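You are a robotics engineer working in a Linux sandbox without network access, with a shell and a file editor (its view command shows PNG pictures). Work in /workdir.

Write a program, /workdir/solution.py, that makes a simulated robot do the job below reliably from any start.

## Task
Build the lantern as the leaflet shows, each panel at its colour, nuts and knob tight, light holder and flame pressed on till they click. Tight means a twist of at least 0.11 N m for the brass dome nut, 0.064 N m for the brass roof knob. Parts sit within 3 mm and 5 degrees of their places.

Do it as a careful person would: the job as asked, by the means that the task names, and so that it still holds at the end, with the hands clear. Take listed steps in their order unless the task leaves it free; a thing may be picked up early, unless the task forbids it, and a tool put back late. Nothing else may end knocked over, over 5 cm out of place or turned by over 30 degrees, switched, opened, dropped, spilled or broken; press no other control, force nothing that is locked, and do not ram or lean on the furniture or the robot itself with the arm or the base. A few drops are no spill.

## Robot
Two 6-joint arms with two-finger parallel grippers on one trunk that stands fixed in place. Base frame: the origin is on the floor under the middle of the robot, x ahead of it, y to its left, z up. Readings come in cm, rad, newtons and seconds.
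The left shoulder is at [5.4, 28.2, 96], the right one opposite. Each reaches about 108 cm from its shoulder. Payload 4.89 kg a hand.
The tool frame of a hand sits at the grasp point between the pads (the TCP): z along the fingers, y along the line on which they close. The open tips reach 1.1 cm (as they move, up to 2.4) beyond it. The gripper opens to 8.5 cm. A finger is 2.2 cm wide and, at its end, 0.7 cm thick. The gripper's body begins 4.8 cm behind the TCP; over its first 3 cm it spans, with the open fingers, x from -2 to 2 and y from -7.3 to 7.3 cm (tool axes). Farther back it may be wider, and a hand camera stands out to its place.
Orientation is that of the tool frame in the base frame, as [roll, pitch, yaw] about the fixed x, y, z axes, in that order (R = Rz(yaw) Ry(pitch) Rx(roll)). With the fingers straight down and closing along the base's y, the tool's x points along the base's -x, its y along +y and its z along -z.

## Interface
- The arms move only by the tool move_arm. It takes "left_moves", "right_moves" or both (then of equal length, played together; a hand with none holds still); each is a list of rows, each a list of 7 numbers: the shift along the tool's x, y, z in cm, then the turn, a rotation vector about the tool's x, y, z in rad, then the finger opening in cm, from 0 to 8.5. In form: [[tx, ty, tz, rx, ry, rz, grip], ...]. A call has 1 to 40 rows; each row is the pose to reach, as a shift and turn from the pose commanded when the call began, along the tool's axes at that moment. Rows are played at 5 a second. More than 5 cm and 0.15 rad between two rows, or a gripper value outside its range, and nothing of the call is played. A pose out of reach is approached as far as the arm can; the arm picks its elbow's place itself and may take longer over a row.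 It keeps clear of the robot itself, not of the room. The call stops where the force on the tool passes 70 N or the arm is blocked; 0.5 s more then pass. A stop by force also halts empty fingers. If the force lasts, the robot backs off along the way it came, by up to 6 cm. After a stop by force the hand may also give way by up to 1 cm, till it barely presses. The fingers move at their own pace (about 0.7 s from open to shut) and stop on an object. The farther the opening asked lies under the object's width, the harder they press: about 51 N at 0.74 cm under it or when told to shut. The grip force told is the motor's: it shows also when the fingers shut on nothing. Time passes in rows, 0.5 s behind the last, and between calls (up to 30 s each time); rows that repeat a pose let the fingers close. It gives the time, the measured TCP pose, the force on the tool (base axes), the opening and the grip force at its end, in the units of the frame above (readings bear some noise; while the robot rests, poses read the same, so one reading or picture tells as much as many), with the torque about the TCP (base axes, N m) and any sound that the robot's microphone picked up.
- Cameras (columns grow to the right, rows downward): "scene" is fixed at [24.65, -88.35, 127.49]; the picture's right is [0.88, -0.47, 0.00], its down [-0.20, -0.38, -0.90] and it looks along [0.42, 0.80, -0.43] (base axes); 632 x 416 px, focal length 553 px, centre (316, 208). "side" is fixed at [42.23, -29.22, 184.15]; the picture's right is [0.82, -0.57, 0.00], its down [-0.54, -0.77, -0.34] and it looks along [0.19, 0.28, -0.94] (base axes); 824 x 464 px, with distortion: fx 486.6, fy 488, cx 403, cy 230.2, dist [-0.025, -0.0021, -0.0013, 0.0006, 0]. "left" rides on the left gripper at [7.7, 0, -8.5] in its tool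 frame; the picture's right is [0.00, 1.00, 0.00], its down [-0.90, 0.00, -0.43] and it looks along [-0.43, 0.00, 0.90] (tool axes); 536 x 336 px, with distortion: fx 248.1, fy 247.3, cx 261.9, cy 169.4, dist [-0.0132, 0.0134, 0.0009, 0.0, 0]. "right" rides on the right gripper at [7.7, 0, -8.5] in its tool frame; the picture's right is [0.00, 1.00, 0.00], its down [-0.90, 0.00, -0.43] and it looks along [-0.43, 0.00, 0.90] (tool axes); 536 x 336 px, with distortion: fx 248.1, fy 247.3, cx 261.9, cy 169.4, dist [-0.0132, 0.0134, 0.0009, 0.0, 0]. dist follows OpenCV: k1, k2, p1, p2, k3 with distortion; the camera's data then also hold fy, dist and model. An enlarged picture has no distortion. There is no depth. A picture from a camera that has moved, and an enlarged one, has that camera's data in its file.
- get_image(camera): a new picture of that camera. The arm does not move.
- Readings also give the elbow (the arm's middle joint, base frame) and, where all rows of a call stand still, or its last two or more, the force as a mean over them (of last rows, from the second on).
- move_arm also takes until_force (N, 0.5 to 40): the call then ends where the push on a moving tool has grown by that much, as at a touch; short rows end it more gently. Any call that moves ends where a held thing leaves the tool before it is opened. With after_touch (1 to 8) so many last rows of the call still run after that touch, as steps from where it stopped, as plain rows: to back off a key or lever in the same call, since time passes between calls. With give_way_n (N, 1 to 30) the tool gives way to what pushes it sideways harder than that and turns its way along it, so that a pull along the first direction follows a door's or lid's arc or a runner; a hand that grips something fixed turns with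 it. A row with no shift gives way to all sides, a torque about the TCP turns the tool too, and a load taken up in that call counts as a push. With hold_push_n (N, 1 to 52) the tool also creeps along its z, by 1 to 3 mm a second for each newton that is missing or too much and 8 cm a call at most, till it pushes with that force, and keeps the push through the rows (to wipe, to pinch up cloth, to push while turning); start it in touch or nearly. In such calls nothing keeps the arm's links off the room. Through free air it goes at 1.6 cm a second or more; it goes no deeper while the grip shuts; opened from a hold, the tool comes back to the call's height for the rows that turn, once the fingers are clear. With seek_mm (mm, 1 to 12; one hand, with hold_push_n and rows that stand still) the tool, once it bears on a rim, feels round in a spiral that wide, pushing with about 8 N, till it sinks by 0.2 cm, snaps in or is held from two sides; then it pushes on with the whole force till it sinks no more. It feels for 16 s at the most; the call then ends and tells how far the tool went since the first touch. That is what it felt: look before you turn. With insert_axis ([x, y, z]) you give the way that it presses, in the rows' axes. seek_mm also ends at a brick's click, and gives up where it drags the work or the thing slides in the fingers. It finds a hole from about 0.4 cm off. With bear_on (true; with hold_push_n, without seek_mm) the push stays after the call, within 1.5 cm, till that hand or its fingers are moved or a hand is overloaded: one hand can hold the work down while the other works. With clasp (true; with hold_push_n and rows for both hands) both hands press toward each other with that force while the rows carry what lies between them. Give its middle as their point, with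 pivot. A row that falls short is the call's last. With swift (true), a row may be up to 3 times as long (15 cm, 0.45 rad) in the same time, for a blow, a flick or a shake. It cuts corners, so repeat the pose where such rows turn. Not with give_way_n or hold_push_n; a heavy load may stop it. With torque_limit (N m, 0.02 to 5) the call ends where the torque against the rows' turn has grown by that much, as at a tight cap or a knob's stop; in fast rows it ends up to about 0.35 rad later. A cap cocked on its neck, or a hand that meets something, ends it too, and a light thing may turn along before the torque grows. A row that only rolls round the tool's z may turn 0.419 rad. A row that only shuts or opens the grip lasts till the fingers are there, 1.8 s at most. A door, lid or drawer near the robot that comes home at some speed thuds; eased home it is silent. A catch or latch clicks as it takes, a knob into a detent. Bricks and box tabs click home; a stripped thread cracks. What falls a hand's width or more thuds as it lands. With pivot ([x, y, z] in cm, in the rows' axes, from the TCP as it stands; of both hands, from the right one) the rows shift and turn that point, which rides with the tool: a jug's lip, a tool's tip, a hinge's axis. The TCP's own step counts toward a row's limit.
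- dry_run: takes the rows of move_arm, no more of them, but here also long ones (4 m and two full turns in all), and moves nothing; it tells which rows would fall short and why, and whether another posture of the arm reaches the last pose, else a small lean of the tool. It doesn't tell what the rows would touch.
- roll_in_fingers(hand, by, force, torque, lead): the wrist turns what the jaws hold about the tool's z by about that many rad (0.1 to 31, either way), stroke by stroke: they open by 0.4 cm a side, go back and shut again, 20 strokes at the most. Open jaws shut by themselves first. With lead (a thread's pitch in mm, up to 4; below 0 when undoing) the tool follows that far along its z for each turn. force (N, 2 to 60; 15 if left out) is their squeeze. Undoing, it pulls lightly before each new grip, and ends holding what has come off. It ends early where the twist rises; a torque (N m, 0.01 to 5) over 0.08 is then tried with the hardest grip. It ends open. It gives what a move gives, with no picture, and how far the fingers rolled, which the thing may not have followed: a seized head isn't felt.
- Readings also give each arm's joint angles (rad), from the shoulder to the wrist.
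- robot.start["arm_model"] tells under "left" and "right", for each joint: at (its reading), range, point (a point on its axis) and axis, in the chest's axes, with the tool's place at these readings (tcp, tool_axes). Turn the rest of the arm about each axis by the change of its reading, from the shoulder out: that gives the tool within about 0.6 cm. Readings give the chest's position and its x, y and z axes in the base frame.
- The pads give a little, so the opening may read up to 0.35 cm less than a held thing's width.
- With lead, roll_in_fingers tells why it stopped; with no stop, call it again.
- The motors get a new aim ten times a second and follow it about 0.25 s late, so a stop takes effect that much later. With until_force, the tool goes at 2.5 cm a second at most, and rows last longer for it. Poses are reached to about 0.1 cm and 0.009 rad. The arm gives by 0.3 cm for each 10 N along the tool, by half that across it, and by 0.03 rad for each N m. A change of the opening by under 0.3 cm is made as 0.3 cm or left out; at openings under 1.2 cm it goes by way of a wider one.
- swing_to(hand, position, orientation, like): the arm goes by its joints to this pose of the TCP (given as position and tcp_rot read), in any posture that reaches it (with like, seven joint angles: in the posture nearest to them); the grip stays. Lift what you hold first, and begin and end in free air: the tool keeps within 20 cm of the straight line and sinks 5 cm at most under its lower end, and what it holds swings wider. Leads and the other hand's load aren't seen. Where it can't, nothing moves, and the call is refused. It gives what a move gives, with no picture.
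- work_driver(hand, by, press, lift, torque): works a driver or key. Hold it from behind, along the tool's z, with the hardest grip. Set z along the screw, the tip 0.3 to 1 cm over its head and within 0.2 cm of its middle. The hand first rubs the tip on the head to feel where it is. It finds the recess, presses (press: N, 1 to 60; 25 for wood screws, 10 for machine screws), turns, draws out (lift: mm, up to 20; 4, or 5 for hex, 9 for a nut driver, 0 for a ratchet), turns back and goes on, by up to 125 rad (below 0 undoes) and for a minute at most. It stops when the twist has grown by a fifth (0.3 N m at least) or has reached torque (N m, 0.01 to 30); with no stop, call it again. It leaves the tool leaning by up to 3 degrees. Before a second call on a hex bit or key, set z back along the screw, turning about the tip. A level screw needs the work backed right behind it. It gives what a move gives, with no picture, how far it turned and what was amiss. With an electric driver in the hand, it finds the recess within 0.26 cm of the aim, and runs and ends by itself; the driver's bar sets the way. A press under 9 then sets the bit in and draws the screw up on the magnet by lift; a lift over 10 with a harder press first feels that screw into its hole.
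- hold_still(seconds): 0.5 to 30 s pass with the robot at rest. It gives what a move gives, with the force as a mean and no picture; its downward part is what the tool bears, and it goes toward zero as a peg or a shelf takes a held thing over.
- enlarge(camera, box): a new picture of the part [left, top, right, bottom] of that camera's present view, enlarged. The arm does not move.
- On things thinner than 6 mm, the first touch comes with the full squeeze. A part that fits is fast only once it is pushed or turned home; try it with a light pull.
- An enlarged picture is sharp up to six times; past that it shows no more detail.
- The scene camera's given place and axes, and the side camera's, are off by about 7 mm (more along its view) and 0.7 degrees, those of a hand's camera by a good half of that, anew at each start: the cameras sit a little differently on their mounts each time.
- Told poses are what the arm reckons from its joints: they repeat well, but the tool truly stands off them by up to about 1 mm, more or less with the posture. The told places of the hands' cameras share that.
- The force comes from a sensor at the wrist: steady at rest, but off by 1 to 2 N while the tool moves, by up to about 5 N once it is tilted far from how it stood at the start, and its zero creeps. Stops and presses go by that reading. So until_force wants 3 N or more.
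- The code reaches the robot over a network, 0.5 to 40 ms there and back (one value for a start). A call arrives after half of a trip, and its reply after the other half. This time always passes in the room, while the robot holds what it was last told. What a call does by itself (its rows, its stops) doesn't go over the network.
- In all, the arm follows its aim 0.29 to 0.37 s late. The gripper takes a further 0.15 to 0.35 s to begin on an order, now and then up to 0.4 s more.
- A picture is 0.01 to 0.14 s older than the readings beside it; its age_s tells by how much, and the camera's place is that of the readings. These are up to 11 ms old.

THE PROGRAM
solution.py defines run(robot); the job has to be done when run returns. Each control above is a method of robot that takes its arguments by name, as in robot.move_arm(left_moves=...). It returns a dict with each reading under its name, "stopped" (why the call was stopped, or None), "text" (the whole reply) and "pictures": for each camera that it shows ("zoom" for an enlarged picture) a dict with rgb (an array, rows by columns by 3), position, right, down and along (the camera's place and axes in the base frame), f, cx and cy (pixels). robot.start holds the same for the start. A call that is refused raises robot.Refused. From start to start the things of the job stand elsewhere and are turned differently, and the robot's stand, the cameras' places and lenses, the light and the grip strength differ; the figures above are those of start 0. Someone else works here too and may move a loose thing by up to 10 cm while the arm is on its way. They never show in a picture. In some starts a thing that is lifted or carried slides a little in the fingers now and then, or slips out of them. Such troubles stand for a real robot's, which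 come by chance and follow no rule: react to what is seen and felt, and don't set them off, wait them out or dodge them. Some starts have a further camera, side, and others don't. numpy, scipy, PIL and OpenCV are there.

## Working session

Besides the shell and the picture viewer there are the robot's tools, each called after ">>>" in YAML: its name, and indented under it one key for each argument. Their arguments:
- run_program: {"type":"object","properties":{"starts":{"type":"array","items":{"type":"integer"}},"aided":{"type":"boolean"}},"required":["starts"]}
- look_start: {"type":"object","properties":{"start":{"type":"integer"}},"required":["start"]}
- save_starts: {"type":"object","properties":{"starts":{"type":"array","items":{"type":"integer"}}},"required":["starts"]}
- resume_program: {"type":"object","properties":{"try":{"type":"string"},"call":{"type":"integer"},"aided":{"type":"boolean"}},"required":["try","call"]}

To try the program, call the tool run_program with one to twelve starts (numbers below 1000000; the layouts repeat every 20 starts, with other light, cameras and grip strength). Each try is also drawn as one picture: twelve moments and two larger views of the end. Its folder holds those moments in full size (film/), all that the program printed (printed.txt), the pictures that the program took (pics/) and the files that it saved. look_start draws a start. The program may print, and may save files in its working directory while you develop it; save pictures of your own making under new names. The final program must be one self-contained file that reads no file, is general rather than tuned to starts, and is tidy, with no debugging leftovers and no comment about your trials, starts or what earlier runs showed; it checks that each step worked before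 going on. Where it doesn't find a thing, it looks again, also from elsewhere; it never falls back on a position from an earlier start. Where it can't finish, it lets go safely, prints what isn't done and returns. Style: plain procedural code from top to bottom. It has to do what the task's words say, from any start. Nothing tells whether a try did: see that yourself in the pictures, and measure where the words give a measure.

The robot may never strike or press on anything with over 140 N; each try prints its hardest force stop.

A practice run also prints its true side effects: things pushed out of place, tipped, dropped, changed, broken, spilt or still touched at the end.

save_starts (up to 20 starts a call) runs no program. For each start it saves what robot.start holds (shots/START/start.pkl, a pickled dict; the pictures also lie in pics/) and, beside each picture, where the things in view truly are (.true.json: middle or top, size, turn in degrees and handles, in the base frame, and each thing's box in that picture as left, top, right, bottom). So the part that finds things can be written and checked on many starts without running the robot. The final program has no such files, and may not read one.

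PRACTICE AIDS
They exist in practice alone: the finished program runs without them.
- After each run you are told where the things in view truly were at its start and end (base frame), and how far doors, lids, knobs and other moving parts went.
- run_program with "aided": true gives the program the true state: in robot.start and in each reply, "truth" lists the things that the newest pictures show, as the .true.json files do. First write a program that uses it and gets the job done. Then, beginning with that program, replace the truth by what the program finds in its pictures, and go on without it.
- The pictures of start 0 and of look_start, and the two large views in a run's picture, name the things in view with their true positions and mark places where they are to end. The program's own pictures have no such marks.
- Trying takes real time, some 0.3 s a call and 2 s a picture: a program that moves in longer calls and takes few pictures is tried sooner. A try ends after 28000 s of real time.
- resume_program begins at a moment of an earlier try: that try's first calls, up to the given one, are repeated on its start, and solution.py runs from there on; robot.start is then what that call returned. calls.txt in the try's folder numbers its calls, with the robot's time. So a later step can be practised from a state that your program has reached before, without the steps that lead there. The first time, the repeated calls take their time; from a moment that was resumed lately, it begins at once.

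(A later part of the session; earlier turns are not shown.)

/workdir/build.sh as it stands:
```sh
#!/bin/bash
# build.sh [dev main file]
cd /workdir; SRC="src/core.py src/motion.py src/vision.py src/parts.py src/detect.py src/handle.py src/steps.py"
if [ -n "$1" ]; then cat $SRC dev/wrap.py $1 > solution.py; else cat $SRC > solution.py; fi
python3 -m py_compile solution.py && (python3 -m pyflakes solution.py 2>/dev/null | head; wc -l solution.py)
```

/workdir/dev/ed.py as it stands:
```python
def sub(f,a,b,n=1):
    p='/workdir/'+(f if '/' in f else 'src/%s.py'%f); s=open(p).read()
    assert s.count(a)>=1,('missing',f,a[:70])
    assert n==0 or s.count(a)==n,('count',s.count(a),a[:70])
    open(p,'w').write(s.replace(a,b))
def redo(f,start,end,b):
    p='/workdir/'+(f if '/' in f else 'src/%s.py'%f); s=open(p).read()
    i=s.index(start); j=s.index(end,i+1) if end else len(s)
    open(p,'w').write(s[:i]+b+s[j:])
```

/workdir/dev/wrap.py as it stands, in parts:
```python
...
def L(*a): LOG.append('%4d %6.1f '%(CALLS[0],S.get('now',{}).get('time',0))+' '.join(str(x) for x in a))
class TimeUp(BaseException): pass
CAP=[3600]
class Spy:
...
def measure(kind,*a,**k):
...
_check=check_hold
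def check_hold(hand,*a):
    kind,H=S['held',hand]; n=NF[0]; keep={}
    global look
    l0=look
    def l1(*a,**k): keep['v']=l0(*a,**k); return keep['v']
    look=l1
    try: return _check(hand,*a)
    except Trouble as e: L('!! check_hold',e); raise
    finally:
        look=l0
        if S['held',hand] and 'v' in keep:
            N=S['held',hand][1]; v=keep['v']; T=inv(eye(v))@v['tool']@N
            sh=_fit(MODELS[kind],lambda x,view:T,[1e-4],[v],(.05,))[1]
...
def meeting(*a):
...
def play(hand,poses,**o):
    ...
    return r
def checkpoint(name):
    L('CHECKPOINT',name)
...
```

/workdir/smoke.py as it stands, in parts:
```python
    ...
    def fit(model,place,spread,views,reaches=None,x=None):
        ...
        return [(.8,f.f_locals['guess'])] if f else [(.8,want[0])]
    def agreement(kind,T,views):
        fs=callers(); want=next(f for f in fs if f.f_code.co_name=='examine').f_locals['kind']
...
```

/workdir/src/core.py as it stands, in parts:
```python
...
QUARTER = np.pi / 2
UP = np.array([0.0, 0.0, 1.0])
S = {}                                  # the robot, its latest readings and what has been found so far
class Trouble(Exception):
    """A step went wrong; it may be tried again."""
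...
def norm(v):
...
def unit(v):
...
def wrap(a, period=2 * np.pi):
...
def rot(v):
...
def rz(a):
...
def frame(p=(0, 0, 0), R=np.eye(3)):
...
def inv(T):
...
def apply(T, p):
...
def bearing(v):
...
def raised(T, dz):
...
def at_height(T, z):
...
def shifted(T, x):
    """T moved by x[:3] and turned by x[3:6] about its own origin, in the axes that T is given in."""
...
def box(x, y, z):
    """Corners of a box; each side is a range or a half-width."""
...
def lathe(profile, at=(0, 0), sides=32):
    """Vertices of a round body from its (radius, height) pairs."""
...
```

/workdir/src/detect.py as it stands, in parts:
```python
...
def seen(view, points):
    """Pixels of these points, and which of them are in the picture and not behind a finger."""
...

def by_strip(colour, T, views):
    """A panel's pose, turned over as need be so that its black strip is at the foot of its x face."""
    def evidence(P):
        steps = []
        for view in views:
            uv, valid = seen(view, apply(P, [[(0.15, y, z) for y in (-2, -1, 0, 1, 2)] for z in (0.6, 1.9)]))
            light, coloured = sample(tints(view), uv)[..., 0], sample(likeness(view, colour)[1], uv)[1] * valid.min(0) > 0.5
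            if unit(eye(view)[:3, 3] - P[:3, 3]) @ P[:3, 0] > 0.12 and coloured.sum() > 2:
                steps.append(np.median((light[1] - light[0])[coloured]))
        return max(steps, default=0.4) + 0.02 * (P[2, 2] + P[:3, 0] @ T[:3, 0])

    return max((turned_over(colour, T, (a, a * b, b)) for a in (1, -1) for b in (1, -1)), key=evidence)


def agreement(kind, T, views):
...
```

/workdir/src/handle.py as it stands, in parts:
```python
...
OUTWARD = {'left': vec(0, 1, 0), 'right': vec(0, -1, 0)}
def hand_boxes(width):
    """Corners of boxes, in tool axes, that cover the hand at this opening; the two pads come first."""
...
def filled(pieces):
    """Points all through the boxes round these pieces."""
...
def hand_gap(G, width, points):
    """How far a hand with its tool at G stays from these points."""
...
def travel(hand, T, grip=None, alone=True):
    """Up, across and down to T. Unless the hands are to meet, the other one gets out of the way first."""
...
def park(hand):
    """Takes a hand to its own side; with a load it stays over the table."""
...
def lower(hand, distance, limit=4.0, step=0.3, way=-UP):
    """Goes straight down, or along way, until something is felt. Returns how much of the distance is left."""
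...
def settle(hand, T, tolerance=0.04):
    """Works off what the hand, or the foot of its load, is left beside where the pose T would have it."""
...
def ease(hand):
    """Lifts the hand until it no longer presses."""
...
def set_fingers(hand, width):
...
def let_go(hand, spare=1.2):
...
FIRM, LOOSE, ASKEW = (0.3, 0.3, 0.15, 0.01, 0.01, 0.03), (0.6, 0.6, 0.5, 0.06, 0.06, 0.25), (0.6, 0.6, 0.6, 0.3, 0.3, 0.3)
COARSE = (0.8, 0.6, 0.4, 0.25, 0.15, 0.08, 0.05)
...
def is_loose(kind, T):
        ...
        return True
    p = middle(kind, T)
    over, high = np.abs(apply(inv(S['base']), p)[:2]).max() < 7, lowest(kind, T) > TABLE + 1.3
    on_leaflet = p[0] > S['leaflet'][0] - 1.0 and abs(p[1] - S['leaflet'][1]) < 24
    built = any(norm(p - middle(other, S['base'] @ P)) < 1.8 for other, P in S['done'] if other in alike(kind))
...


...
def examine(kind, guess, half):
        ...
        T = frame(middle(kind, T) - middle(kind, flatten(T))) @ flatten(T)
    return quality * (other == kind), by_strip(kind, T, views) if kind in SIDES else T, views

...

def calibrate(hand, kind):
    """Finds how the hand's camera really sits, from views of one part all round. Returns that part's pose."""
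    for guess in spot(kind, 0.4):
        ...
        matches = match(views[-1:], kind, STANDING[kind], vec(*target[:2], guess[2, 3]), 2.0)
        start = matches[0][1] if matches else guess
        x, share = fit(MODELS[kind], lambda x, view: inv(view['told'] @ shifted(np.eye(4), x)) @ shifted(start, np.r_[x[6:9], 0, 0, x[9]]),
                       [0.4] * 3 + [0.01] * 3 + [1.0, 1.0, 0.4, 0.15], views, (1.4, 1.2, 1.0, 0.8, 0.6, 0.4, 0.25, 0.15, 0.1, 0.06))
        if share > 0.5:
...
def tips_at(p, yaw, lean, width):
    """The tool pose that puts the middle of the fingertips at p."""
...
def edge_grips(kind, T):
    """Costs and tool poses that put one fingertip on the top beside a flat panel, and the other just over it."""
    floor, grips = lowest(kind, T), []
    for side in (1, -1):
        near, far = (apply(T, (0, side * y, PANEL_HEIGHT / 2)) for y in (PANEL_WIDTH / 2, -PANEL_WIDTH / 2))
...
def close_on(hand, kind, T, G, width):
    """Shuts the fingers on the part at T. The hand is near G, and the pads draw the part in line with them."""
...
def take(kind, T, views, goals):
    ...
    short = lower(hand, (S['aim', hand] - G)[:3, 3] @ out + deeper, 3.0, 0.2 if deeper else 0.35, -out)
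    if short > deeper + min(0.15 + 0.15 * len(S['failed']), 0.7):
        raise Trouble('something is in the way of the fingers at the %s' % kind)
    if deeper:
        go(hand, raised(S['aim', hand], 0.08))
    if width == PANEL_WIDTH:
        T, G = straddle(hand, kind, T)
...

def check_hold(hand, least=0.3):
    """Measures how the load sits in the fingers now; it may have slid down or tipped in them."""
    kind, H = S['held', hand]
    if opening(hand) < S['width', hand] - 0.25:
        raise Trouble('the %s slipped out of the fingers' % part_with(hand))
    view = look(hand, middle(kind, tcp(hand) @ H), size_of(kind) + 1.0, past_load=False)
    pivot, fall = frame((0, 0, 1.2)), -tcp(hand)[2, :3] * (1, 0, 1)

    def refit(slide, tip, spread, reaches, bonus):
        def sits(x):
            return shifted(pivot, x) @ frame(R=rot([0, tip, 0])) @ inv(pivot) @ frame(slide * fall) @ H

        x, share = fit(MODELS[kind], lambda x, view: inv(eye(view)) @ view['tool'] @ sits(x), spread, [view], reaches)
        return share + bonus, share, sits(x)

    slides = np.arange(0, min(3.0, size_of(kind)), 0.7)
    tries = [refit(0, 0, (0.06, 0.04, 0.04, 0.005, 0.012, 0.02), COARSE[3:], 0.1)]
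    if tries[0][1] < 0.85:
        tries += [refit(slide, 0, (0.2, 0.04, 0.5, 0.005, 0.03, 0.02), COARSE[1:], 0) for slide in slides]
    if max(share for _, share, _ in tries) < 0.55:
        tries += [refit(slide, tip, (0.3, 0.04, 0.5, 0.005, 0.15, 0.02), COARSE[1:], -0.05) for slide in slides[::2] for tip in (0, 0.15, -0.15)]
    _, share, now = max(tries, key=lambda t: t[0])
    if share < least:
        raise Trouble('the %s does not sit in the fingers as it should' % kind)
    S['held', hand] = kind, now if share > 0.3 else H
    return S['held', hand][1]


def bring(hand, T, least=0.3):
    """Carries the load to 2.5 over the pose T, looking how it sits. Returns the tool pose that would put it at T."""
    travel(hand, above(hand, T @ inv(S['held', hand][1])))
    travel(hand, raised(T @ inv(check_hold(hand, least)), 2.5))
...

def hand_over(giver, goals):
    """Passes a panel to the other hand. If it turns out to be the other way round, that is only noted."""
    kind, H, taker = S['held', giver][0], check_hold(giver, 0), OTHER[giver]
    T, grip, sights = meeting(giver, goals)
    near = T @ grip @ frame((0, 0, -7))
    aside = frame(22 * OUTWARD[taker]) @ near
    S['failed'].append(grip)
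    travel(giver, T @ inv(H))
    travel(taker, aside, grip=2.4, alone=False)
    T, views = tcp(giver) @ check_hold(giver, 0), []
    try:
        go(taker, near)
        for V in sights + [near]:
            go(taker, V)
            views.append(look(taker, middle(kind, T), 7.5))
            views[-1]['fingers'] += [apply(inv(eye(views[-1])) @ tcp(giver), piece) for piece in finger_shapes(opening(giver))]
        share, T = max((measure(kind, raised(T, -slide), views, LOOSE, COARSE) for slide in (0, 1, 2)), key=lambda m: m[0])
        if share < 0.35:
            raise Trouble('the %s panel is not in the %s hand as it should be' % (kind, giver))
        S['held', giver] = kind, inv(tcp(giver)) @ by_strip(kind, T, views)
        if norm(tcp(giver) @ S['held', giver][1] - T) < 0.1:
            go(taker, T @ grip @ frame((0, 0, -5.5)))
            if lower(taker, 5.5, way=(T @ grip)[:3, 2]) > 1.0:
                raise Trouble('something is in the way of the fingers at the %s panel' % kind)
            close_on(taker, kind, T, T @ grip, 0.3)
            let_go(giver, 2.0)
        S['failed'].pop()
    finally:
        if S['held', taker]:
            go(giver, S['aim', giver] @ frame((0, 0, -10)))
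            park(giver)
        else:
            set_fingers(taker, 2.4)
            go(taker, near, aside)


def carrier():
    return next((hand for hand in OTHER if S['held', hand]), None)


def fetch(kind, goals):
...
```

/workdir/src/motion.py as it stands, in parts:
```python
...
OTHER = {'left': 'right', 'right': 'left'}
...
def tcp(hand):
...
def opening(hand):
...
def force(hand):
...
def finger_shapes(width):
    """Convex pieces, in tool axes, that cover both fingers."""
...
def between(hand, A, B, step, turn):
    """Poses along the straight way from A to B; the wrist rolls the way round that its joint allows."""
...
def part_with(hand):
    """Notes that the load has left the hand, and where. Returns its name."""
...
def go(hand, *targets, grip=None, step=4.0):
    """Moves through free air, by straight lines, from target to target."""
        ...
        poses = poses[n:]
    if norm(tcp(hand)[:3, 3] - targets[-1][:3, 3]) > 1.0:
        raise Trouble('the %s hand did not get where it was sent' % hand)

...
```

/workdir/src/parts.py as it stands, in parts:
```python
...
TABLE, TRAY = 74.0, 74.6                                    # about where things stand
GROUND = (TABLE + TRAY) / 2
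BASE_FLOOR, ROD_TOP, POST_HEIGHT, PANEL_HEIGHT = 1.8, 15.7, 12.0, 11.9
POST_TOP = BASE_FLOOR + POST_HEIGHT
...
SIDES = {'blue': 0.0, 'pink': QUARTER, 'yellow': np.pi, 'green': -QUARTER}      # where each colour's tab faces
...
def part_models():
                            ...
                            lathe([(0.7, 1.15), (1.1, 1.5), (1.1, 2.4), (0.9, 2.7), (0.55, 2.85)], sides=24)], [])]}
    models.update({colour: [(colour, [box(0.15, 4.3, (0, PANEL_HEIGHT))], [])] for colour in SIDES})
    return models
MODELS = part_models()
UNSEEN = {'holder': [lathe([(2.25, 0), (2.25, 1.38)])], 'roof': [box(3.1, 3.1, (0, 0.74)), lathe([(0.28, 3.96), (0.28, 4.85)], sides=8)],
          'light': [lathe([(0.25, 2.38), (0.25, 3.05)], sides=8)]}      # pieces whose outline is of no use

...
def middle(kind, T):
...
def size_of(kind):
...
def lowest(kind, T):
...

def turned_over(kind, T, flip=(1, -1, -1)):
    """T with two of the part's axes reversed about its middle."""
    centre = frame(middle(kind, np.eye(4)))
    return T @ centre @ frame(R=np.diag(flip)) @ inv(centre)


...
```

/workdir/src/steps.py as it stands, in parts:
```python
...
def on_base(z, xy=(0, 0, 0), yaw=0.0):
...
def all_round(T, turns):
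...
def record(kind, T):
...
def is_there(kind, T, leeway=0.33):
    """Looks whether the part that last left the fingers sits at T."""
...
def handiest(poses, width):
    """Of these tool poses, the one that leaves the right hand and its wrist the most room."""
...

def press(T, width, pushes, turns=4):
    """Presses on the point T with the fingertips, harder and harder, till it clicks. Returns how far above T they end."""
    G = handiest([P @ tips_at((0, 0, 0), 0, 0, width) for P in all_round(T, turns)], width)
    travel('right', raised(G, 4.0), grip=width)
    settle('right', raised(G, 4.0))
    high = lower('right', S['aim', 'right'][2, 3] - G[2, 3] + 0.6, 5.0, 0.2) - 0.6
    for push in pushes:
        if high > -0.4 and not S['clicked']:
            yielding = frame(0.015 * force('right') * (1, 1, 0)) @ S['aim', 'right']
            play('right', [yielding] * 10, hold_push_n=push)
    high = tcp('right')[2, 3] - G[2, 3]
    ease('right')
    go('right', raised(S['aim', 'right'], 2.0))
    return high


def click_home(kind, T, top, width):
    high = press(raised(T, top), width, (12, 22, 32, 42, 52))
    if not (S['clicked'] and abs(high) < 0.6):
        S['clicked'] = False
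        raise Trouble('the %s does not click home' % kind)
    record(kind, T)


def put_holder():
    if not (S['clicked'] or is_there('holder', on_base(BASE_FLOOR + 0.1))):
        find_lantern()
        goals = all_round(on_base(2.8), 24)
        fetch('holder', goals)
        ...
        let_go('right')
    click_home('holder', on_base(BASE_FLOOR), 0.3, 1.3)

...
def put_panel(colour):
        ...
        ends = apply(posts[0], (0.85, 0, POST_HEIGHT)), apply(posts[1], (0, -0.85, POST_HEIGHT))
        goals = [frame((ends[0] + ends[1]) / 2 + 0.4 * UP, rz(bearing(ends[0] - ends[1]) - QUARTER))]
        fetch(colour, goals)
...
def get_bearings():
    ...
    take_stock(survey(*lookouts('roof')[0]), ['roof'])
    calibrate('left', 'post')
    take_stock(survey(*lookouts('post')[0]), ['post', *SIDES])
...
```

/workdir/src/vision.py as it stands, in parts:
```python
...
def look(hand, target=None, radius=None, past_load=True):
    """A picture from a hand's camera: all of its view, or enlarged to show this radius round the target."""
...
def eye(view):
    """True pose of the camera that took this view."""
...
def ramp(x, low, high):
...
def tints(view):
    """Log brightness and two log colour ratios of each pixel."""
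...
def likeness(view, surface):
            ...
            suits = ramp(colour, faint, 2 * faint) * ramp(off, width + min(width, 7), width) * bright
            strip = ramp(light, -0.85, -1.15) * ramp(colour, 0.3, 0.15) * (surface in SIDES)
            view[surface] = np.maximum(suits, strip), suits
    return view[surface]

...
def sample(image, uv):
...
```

View /tmp/a.png

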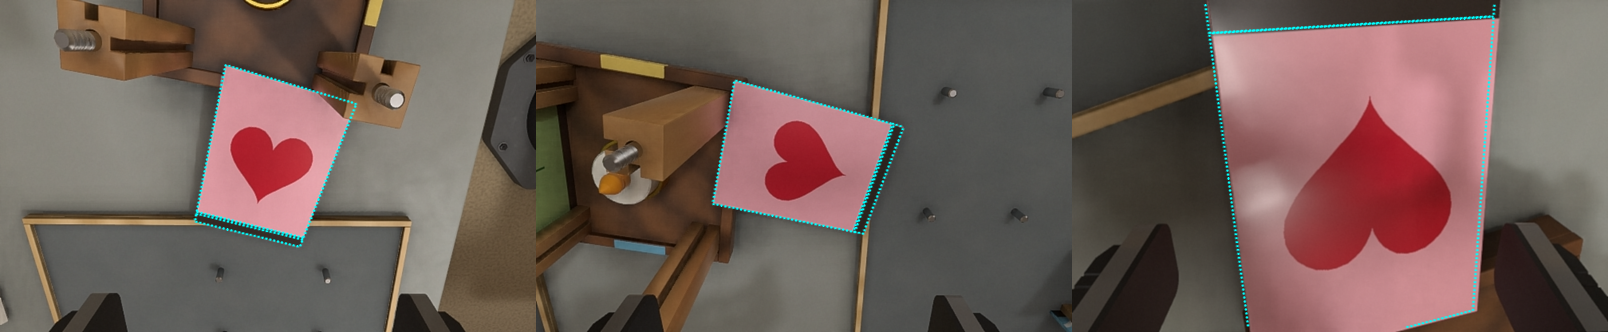

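```bash
cd /workdir && cp -r src old/src018 && python3 - <<'E'
exec(open('dev/ed.py').read())
# parts / vision / detect
sub('parts',"BASE_FLOOR, ROD_TOP, POST_HEIGHT, PANEL_HEIGHT = 1.8, 15.7, 12.0, 11.9","BASE_FLOOR, ROD_TOP, POST_HEIGHT, PANEL_HEIGHT, STRIP_HEIGHT = 1.8, 15.7, 12.0, 11.9, 0.9")
sub('parts',"[box(0.15, 4.3, (0, PANEL_HEIGHT))], [])] for colour in SIDES})","[box(0.15, 4.3, (STRIP_HEIGHT, PANEL_HEIGHT))], [])] for colour in SIDES})")
sub('parts',"""          'light': [lathe([(0.25, 2.38), (0.25, 3.05)], sides=8)]}      # pieces whose outline is of no use""",
"""          'light': [lathe([(0.25, 2.38), (0.25, 3.05)], sides=8)],
          **dict.fromkeys(SIDES, [box(0.15, 4.3, (0, STRIP_HEIGHT))])}      # pieces whose outline is of no use""")
sub('parts',"""def turned_over(kind, T, flip=(1, -1, -1)):
    \"\"\"T with two of the part's axes reversed about its middle.\"\"\"
    centre = frame(middle(kind, np.eye(4)))
    return T @ centre @ frame(R=np.diag(flip)) @ inv(centre)
""","""def turned_over(kind, T):
    \"\"\"The pose, end for end, in which a post or panel shows the same outline as at T.\"\"\"
    z = MODELS[kind][0][1][0][:, 2]
    return T @ frame((z.min() + z.max()) * UP, np.diag([1.0, -1.0, -1.0]))
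""")
sub('vision',"""            strip = ramp(light, -0.85, -1.15) * ramp(colour, 0.3, 0.15) * (surface in SIDES)
            view[surface] = np.maximum(suits, strip), suits
""","""            view[surface] = suits, suits
""")
redo('detect',"def by_strip(","def agreement(",'''def by_strip(colour, T, views):
    """A fallen panel's pose, turned end for end if need be, so that its black strip is at the foot."""
    def evidence(P):
        shades = []
        for view in views:
            facing = unit(eye(view)[:3, 3] - P[:3, 3]) @ P[:3, 0]
            uv, valid = seen(view, apply(P, [[(np.copysign(0.15, facing), y, STRIP_HEIGHT / 2) for y in np.arange(-3.5, 4)]]))
            shades += list(sample(tints(view) - S['grey', view['camera']], uv)[(valid > 0) & (abs(facing) > 0.15), 0])
        return 0.15 * P[2, 2] - (np.median(shades) if shades else -0.6)

    return max(T, turned_over(colour, T), key=evidence)


''')
# handle
sub('handle',"lowest(kind, T) > TABLE + 1.3\n","lowest(kind, T) > TABLE + (2.5 if kind == 'frame' else 1.3)\n")
sub('handle',"return quality * (other == kind), by_strip(kind, T, views) if kind in SIDES else T, views","return quality * (other == kind), by_strip(kind, T, views) if kind in SIDES and T[2, 2] < 0.97 else T, views")
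sub('handle','''def calibrate(hand, kind):
    """Finds how the hand's camera really sits, from views of one part all round. Returns that part's pose."""''','''def calibrate(hand, kind, floor=None):
    """Finds how the hand's camera really sits, from views all round of one part, which may stand at a known height. Returns its pose."""''')
sub('handle',"""        start = matches[0][1] if matches else guess
""","""        start = at_height(matches[0][1] if matches else guess, floor or GROUND)
""")
sub('handle',"[1.0, 1.0, 0.4, 0.15], views,","[1.0, 1.0, 0.002 if floor else 0.4, 0.15], views,")
sub('steps',"calibrate('left', 'post')","calibrate('left', 'post', S['base'][2, 3] + TRAY - TABLE)")
sub('handle',"    floor, grips = lowest(kind, T), []\n","    floor, grips = TABLE if lowest(kind, T) < TABLE + 3 else lowest(kind, T), []\n")
sub('handle',"""    if short > deeper + min(0.15 + 0.15 * len(S['failed']), 0.7):
        raise Trouble('something is in the way of the fingers at the %s' % kind)
    if deeper:
        go(hand, raised(S['aim', hand], 0.08))
""","""    if short > deeper + max(0.0, lowest(kind, T) - pads[:, 2].min()) + min(0.15 + 0.15 * len(S['failed']), 0.7):
        raise Trouble('something is in the way of the fingers at the %s' % kind)
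    if deeper or short > 0.15:
        go(hand, raised(S['aim', hand], 0.1))
""")
redo('handle',"def check_hold(","def bring(",'''def check_hold(hand, least=0.3):
    """Measures how the load sits in the fingers now; it may have slid down or tipped in them. Of a panel, only the edge would show."""
    kind, H = S['held', hand]
    if opening(hand) < S['width', hand] - 0.25:
        raise Trouble('the %s slipped out of the fingers' % part_with(hand))
    if kind in SIDES:
        return H
    view = look(hand, middle(kind, tcp(hand) @ H), size_of(kind) + 1.0, past_load=False)
    pivot = frame((0, 0, 1.5), rot([0, np.arctan2(-tcp(hand)[2, 0], -tcp(hand)[2, 2]), 0]))      # its z is the way that things slide

    def refit(slide, tip, spread, reaches, bonus):
        def sits(x):
            return pivot @ shifted(frame(slide * UP, rot([0, tip, 0])), x) @ inv(pivot) @ H

        x, share = fit(MODELS[kind], lambda x, view: inv(eye(view)) @ view['tool'] @ sits(x), spread, [view], reaches)
        return share + bonus, share, sits(x)

    slides = np.arange(0, min(3.0, size_of(kind)), 0.7)
    tries = [refit(0, 0, (0.005, 0.04, 0.04, 0.005, 0.012, 0.02), COARSE[3:], 0.12)]
    if tries[0][1] < 0.75:
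        tries += [refit(slide, 0, (0.005, 0.04, 0.5, 0.005, 0.012, 0.02), COARSE[1:], 0) for slide in slides]
    if max(share for _, share, _ in tries) < 0.4:
        tries += [refit(slide, tip, (0.05, 0.04, 0.5, 0.005, 0.15, 0.02), COARSE[1:], -0.1) for slide in slides[::2] for tip in (0, 0.15, -0.15)]
    _, share, now = max(tries, key=lambda t: t[0])
    if share < least:
        raise Trouble('the %s does not sit in the fingers as it should' % kind)
    S['held', hand] = kind, now if share > 0.3 else H
    return S['held', hand][1]


''')
redo('handle',"def hand_over(","def carrier(",'''def hand_over(giver, goals):
    """Passes a panel to the other hand."""
    kind, H, taker = S['held', giver][0], check_hold(giver), OTHER[giver]
    T, grip, sights = meeting(giver, goals)
    near = T @ grip @ frame((0, 0, -7))
    aside = frame(22 * OUTWARD[taker]) @ near
    S['failed'].append(grip)
    travel(giver, T @ inv(H))
    travel(taker, aside, grip=2.4, alone=False)
    T, views = tcp(giver) @ check_hold(giver), []
    try:
        go(taker, near)
        for V in sights + [near]:
            go(taker, V)
            views.append(look(taker, middle(kind, T), 7.5))
            views[-1]['fingers'] += [apply(inv(eye(views[-1])) @ tcp(giver), piece) for piece in finger_shapes(opening(giver))]
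        pads = frame(apply(tcp(giver), (0, 0, 1.5)), tcp(giver)[:3, :3])
        for tips in ((0,), (0.2, -0.2, 0.4, -0.4)):
            guesses = [raised(pads @ frame(R=rot([0, tip, 0])) @ inv(pads) @ T, -slide) for tip in tips for slide in (0, 1, 2, 3)]
            share, P = max((measure(kind, guess, views, ASKEW, COARSE) for guess in guesses), key=lambda m: m[0])
            if share > 0.6:
                break
        if share < 0.35:
            raise Trouble('the %s panel is not in the %s hand as it should be' % (kind, giver))
        S['held', giver] = kind, inv(tcp(giver)) @ P
        if hand_gap(P @ grip, 2.4, apply(tcp(giver), filled(hand_boxes(opening(giver))))) < 0.1:
            raise Trouble('the %s panel has slid in the fingers' % kind)
        go(taker, P @ grip @ frame((0, 0, -5.5)))
        if lower(taker, 5.5, way=(P @ grip)[:3, 2]) > 1.0:
            raise Trouble('something is in the way of the fingers at the %s panel' % kind)
        close_on(taker, kind, P, P @ grip, 0.3)
        S['failed'].pop()
        let_go(giver, 2.0)
        if S['width', giver] > 8:       # the jaws open no wider, so the panel is drawn out of them lengthwise
            lower(taker, 8.0, 30.0, 0.5, P[:3, 2] * np.sign(grip[2, 3] - PANEL_HEIGHT / 2))
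    finally:
        if S['held', taker]:
            go(giver, S['aim', giver] @ frame((0, 0, -10)))
            park(giver)
        else:
            set_fingers(taker, 2.4)
            go(taker, near, aside)


''')
sub('motion',"""    if norm(tcp(hand)[:3, 3] - targets[-1][:3, 3]) > 1.0:
        raise""","""    if norm(tcp(hand)[:3, 3] - targets[-1][:3, 3]) > 0.5:
        play(hand, between(hand, S['aim', hand], targets[-1], 2.0, 0.14)[:39] + [targets[-1]])
    if norm(tcp(hand)[:3, 3] - targets[-1][:3, 3]) > 1.5:
        raise""")
# steps
redo('steps',"def press(","def put_holder(",'''def press(T, width, pushes, turns=4):
    """Presses on the point T with the fingertips, harder and harder, till it clicks. Returns how far above T they end."""
    G = handiest([P @ tips_at((0, 0, 0), 0, 0, width) for P in all_round(T, turns)], width)
    travel('right', raised(G, 4.0), grip=width)
    settle('right', raised(G, 4.0))
    touched = lower('right', S['aim', 'right'][2, 3] - G[2, 3] + 0.6, 5.0, 0.2) > 0.2
    for push in pushes:
        if touched and tcp('right')[2, 3] - G[2, 3] > -1.4 and not S['clicked']:
            yielding = frame(0.015 * force('right') * (1, 1, 0)) @ S['aim', 'right']
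            play('right', [yielding] * 10, hold_push_n=push)
    high = tcp('right')[2, 3] - G[2, 3]
    ease('right')
    if width:
        set_fingers('right', 1.9)       # lest they hold what has come between them
    go('right', raised(S['aim', 'right'], 2.0))
    return high


def click_home(kind, T, top, width):
    if not S['clicked']:
        press(raised(T, top), width, (12, 22, 32, 42, 50))
    if not (S['clicked'] and is_there(kind, T)):
        S['clicked'] = False
        raise Trouble('the %s does not click home' % kind)
    record(kind, T)


''')
sub('steps',"click_home('holder', on_base(BASE_FLOOR), 0.3, 1.3)","click_home('holder', on_base(BASE_FLOOR), 0.5, 1.3)")
sub('steps',"goals = [frame((ends[0] + ends[1]) / 2 + 0.4 * UP, rz(bearing(ends[0] - ends[1]) - QUARTER))]","goals = all_round(frame((ends[0] + ends[1]) / 2 + 0.4 * UP, rz(bearing(ends[0] - ends[1]) - QUARTER)), 2)")
E
cat smoke.py | head -70; cat dev/clear.py | head -20
```

```text
"""runs solution.py on a mock robot to catch plain programming errors; smoke.py [trouble rate] [seeds]"""
import sys,os,pickle,random,inspect,numpy as np,io,contextlib
from scipy.spatial.transform import Rotation
rate=float(sys.argv[1]) if len(sys.argv)>1 else 0; seeds=int(sys.argv[2]) if len(sys.argv)>2 else 1
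src=open('/workdir/solution.py').read(); os.makedirs('/tmp/smoke',exist_ok=True); os.chdir('/tmp/smoke')
hit=set()
def tracer(fr,ev,arg):
    if fr.f_code.co_filename!='solution.py' or fr.f_code.co_name in FAST: return None
    def loc(fr,ev,arg):
        hit.add(fr.f_lineno); return loc
    return loc
FAST={'vec','norm','unit','wrap','rot','rotvec','rz','frame','inv','apply','bearing','level','posture','<genexpr>','<lambda>','reachable','hand_gap','hand_boxes','filled','box','lowest','clearance','<listcomp>','down','middle','corners_of','pieces_of','tips_at','tip_reach','sample','raised','shifted'}
def callers(): 
    f=sys._getframe(); out=[]
    while f: out.append(f); f=f.f_back
    return out
for seed in range(seeds):
    rnd=random.Random(seed); G={}; exec(compile(src,'solution.py','exec'),G); S=G['S']
    frame,apply,rz,vec=G['frame'],G['apply'],G['rz'],G['vec']
    start=pickle.load(open('/workdir/shots/0/start.pkl','rb')); B=vec(74+8*(seed%2),-12,74)
    start['truth']=[dict(name='lantern base',centre=[*B[:2],81.9],yaw=-90,tilt=0,foot_top_z=[74,89.7])]
    class Fake:
        class Refused(Exception): pass
        def __init__(s):
            s.start=start; s.T={h:frame(start[h+'_position'],Rotation.from_euler('xyz',start[h+'_tcp_rot']).as_matrix()) for h in('left','right')}
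            s.w={'left':8.5,'right':8.5}; s.hold={'left':0,'right':0}; s.t=0
        def rep(s,stopped=None,text=''):
            s.t+=1; r={'time':s.t,'stopped':stopped,'text':text,'pictures':{}}
            for h,T in s.T.items():
                r.update({h+'_position':list(T[:3,3]),h+'_tcp_rot':list(Rotation.from_matrix(T[:3,:3]).as_euler('xyz')),h+'_gripper_width':s.w[h],h+'_force':[0,0,0],h+'_gripper_force':0,h+'_wrist_torque':[0,0,0]})
            return r
        def move_arm(s,**k):
            stop=None; fs=callers(); names=[f.f_code.co_name for f in fs]
            for h in('left','right'):
                rows=k.get(h+'_moves')
                if not rows: continue
                assert 1<=len(rows)<=40 and all(type(x) is float for r in rows for x in r),rows
                prev=np.zeros(7)
                for r in np.array(rows):
                    assert np.linalg.norm(r[:3]-prev[:3])<=5 and (Rotation.from_rotvec(r[3:6]).inv()*Rotation.from_rotvec(prev[3:6])).magnitude()<=.1501 and 0<=r[6]<=8.5,(r,prev); prev=r
                r=np.array(rows[-1])
                if 'until_force' in k and 'lower' in names:
                    up=fs[names.index('lower')+1]; n=up.f_code.co_name
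                    if n in('set_down','press') or n=='seat' and 'twist' in up.f_locals or rnd.random()<rate*3:
                        d=2.5 if n=='set_down' else .6; stop='touch'; r[:3]*=max(0,1-d/max(np.linalg.norm(r[:3]),d))
                s.T[h]=s.T[h]@frame(r[:3],G['rot'](r[3:6]))
                if 'close_on' in names and fs[names.index('close_on')].f_locals['hand']==h: s.hold[h]=fs[names.index('close_on')].f_locals['width']
                if r[6]>min(8.4,s.hold[h]+.1): s.hold[h]=0
                if s.hold[h] and S['held',h] and rnd.random()<rate: s.hold[h]=0; stop='the held thing left the tool'
                s.w[h]=max(r[6],s.hold[h])
            return s.rep(stop,'heard: snap' if k.get('hold_push_n',0)>20 else '')
        def roll_in_fingers(s,**k):
            s.hold['right']=0; s.w['right']=2.6
            return s.rep(None if rnd.random()<.4 else 'the twist at the wrist rose to the torque asked for')
        def hold_still(s,**k): return s.rep()
        def enlarge(s,camera,box):
            assert 0<=box[0]<box[2]<=536 and 0<=box[1]<box[3]<=336,box
            r=s.rep(); E=s.T[camera]@S['mount',camera]
            r['pictures']['zoom']=dict(rgb=np.full((84,134,3),120,'u1'),position=E[:3,3],right=E[:3,0],down=E[:3,1],along=E[:3,2],f=62,cx=67,cy=42); return r
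    def fit(model,place,spread,views,reaches=None,x=None):
        for v in views:
            T=place(np.zeros(len(spread)),v); G['outline'](v,model[0][1],model[0][2],T)
        return np.zeros(len(spread)),(.9 if rnd.random()>rate else .1)
    AT={'base':(0,0),'holder':(-6,-16),'light':(-5,-25),'flame':(0,-32),'post':(-10,25),'frame':(7,-21),'roof':(7,-36),'nut':(-11,-21),'knob':(-6,-40),'green':(-12,41),'pink':(-5,41),'yellow':(2,41),'blue':(8,41)}
    def detect(view,kind,rests,centre,radius):
        if centre[2]>75: return []
        p=B+(*AT[kind],0 if kind=='base' else .6)
        if kind=='post' and rnd.random()<.4: p=p+(0,12,0)
        if S['last'] is not None and radius==13: p=vec(*centre[:2],74.3)
        if S['attempt'] and radius==13 and max(abs((p-B)[:2]))<14: p=B+(-10,rnd.choice((15,-17)),0)

def tr(name):
    return next(({k:t[k] for k in('centre','yaw','tilt','foot_top_z')} for t in S['robot'].last if name in t['name']),None)
def quick_start(robot):
    begin(robot); robot.last=robot.start['truth']
    b=tr('base'); S['base']=frame(vec(*b['centre'][:2],TABLE),rz(np.radians(b['yaw']+90))); S['leaflet']=S['base'][:3,3]+(14.5,0,0)
    posts=[t for t in robot.last if 'post' in t['name']]
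    park('right'); calibrate('left','post')
    for k,t in enumerate(posts):
        T=frame(vec(*t['centre'][:2],TRAY),rz(wrap(np.radians(t['yaw']),QUARTER))); G=T@tips_at(9*UP,0,0,2.2)
        S['things']['pin',k]=apply(T,box(.4,.4,(0,2)))
        try:
            travel('left',G,grip=4.0); close_on('left','post',T,G,2.2)
            travel('left',frame(S['base'][:3,3]+(19,46-5*k,.5))@inv(T)@G); lower('left',1.0); let_go('left')
        except Trouble as e: L('!!',e)
    return b
```

```bash
cd /workdir && python3 - <<'E'
exec(open('dev/ed.py').read())
sub('steps',"set_fingers('right', 1.9)  ","set_fingers('right', 1.6)  ")
sub('steps',"""        S['clicked'] = False
        raise Trouble('the %s does not click home' % kind)""","""        raise Trouble('the %s does not click home' % kind)""")
sub('dev/wrap.py',"CAP=[3600]","CAP=[4200]")
# drop injector
sub('dev/wrap.py',"def checkpoint(name):",'''import random
INJECT={'p':{},'due':{},'rnd':random.Random(0),'n':{}}
_close=close_on
def close_on(hand,kind,*a):
    _close(hand,kind,*a); r=INJECT['rnd']; k='panel' if kind in SIDES else kind
    INJECT['due'][hand]=None
    if r.random()<INJECT['p'].get(k,0) and S['attempt']==0:
        INJECT['due'][hand]=r.uniform(.8,3.) if r.random()<.3 else r.uniform(3,75); L('  will drop',kind,'after %.0f'%INJECT['due'][hand])
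_move=Spy.__getattr__
def _getattr(s,n):
    g=_move(s,n)
    if n!='move_arm': return g
    def m(**k):
        h='left' if 'left_moves' in k else 'right'; rows=k[h+'_moves']; due=INJECT['due'].get(h)
        if due is None or not S['held',h] or rows[-1][6]>opening(h)+.2: return g(**k)
        way=np.cumsum(np.linalg.norm(np.diff(np.r_[np.zeros((1,3)),np.array(rows)[:,:3]],axis=0),axis=1))
        if way[-1]<due or S['width',h]>8 or sys._getframe(2).f_code.co_name=='x':
            INJECT['due'][h]=max(.1,due-way[-1]); return g(**k)
        i=int(np.argmax(way>=due)); INJECT['due'][h]=None
        rep=g(**{**k,h+'_moves':rows[:i+1]})
        if rep['stopped']: return rep
        g(**{h+'_moves':[[0.]*6+[float(min(8.5,opening(h)+1.0))]]*5}); rep=dict(g(**{h+'_moves':[[0.]*6+[rows[-1][6]]]*3}))
        L('  !! INJECTED drop of',S['held',h][0],'at',np.array(rep[h+'_position'])); rep['stopped']='(%s hand): the held thing left the tool'%h; return rep
    return m
Spy.__getattr__=_getattr
def checkpoint(name):''')
E
tail -qn1 runs/015_start6/printed.txt runs/018_start{9,18,12}/printed.txt; grep CHECKP runs/015_start6/log.txt | awk '{printf "%s:%s:%d ", $4,$1,$2}'; ./build.sh dev/m3.py && python3 smoke.py 0.01 4 | grep -v "not run"
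```

```text
calls 1084 cpu 125 real 4333
calls 1074 cpu 198 real 2578
calls 927 cpu 180 real 2226
calls 1181 cpu 244 real 2754
prep:31:62 holder:95:164 near:108:186 light:142:238 flame:210:345 post0:246:409 post1:281:470 post2:343:579 post3:410:689 green:463:778 pink:518:872 yellow:577:970 blue:635:1071 square:713:1167 frame:759:1227 nut0:799:1439 nut1:837:1646 nut2:873:1849 nut3:915:2060 roof:972:2137 knob:1082:2528 1878 solution.py
calls 1000 cpu 8 real 8
calls 982 cpu 16 real 8
calls 1015 cpu 24 real 7
calls 1116 cpu 33 real 10
```

```bash
cd /workdir && cat dev/m3.py && ./build.sh dev/m3.py && python3 smoke.py 0.01 4 | grep -v "not run" | tail -20; wc -l src/*.py solution.py
```

```text
NAMES='prep holder near light flame post0 post1 post2 post3 green pink yellow blue square frame nut0 nut1 nut2 nut3 roof knob'.split()
def job(first,last='knob'):
    for name,(_,step,*a) in list(zip(NAMES,JOB))[NAMES.index(first):NAMES.index(last)+1]:
        try: persist(globals()[step.__name__],*a)
        except Trouble as e:
            print('GAVE UP',name,e); L('GAVE UP',name,e)
            if name not in('flame','light','nut0','nut1','nut2','nut3','green','pink','yellow','blue','square'): break
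            try: persist(stand_clear)
            except Trouble: break
        checkpoint(name)
    persist(stand_clear)
def main(robot):
    begin(robot)
    job('prep')
1878 solution.py
calls 1000 cpu 8 real 8
calls 982 cpu 16 real 8
calls 1015 cpu 24 real 8
calls 1116 cpu 34 real 10
    98 src/core.py
   154 src/detect.py
   647 src/handle.py
   134 src/motion.py
   102 src/parts.py
   392 src/steps.py
   195 src/vision.py
  1878 solution.py
  3600 total
```

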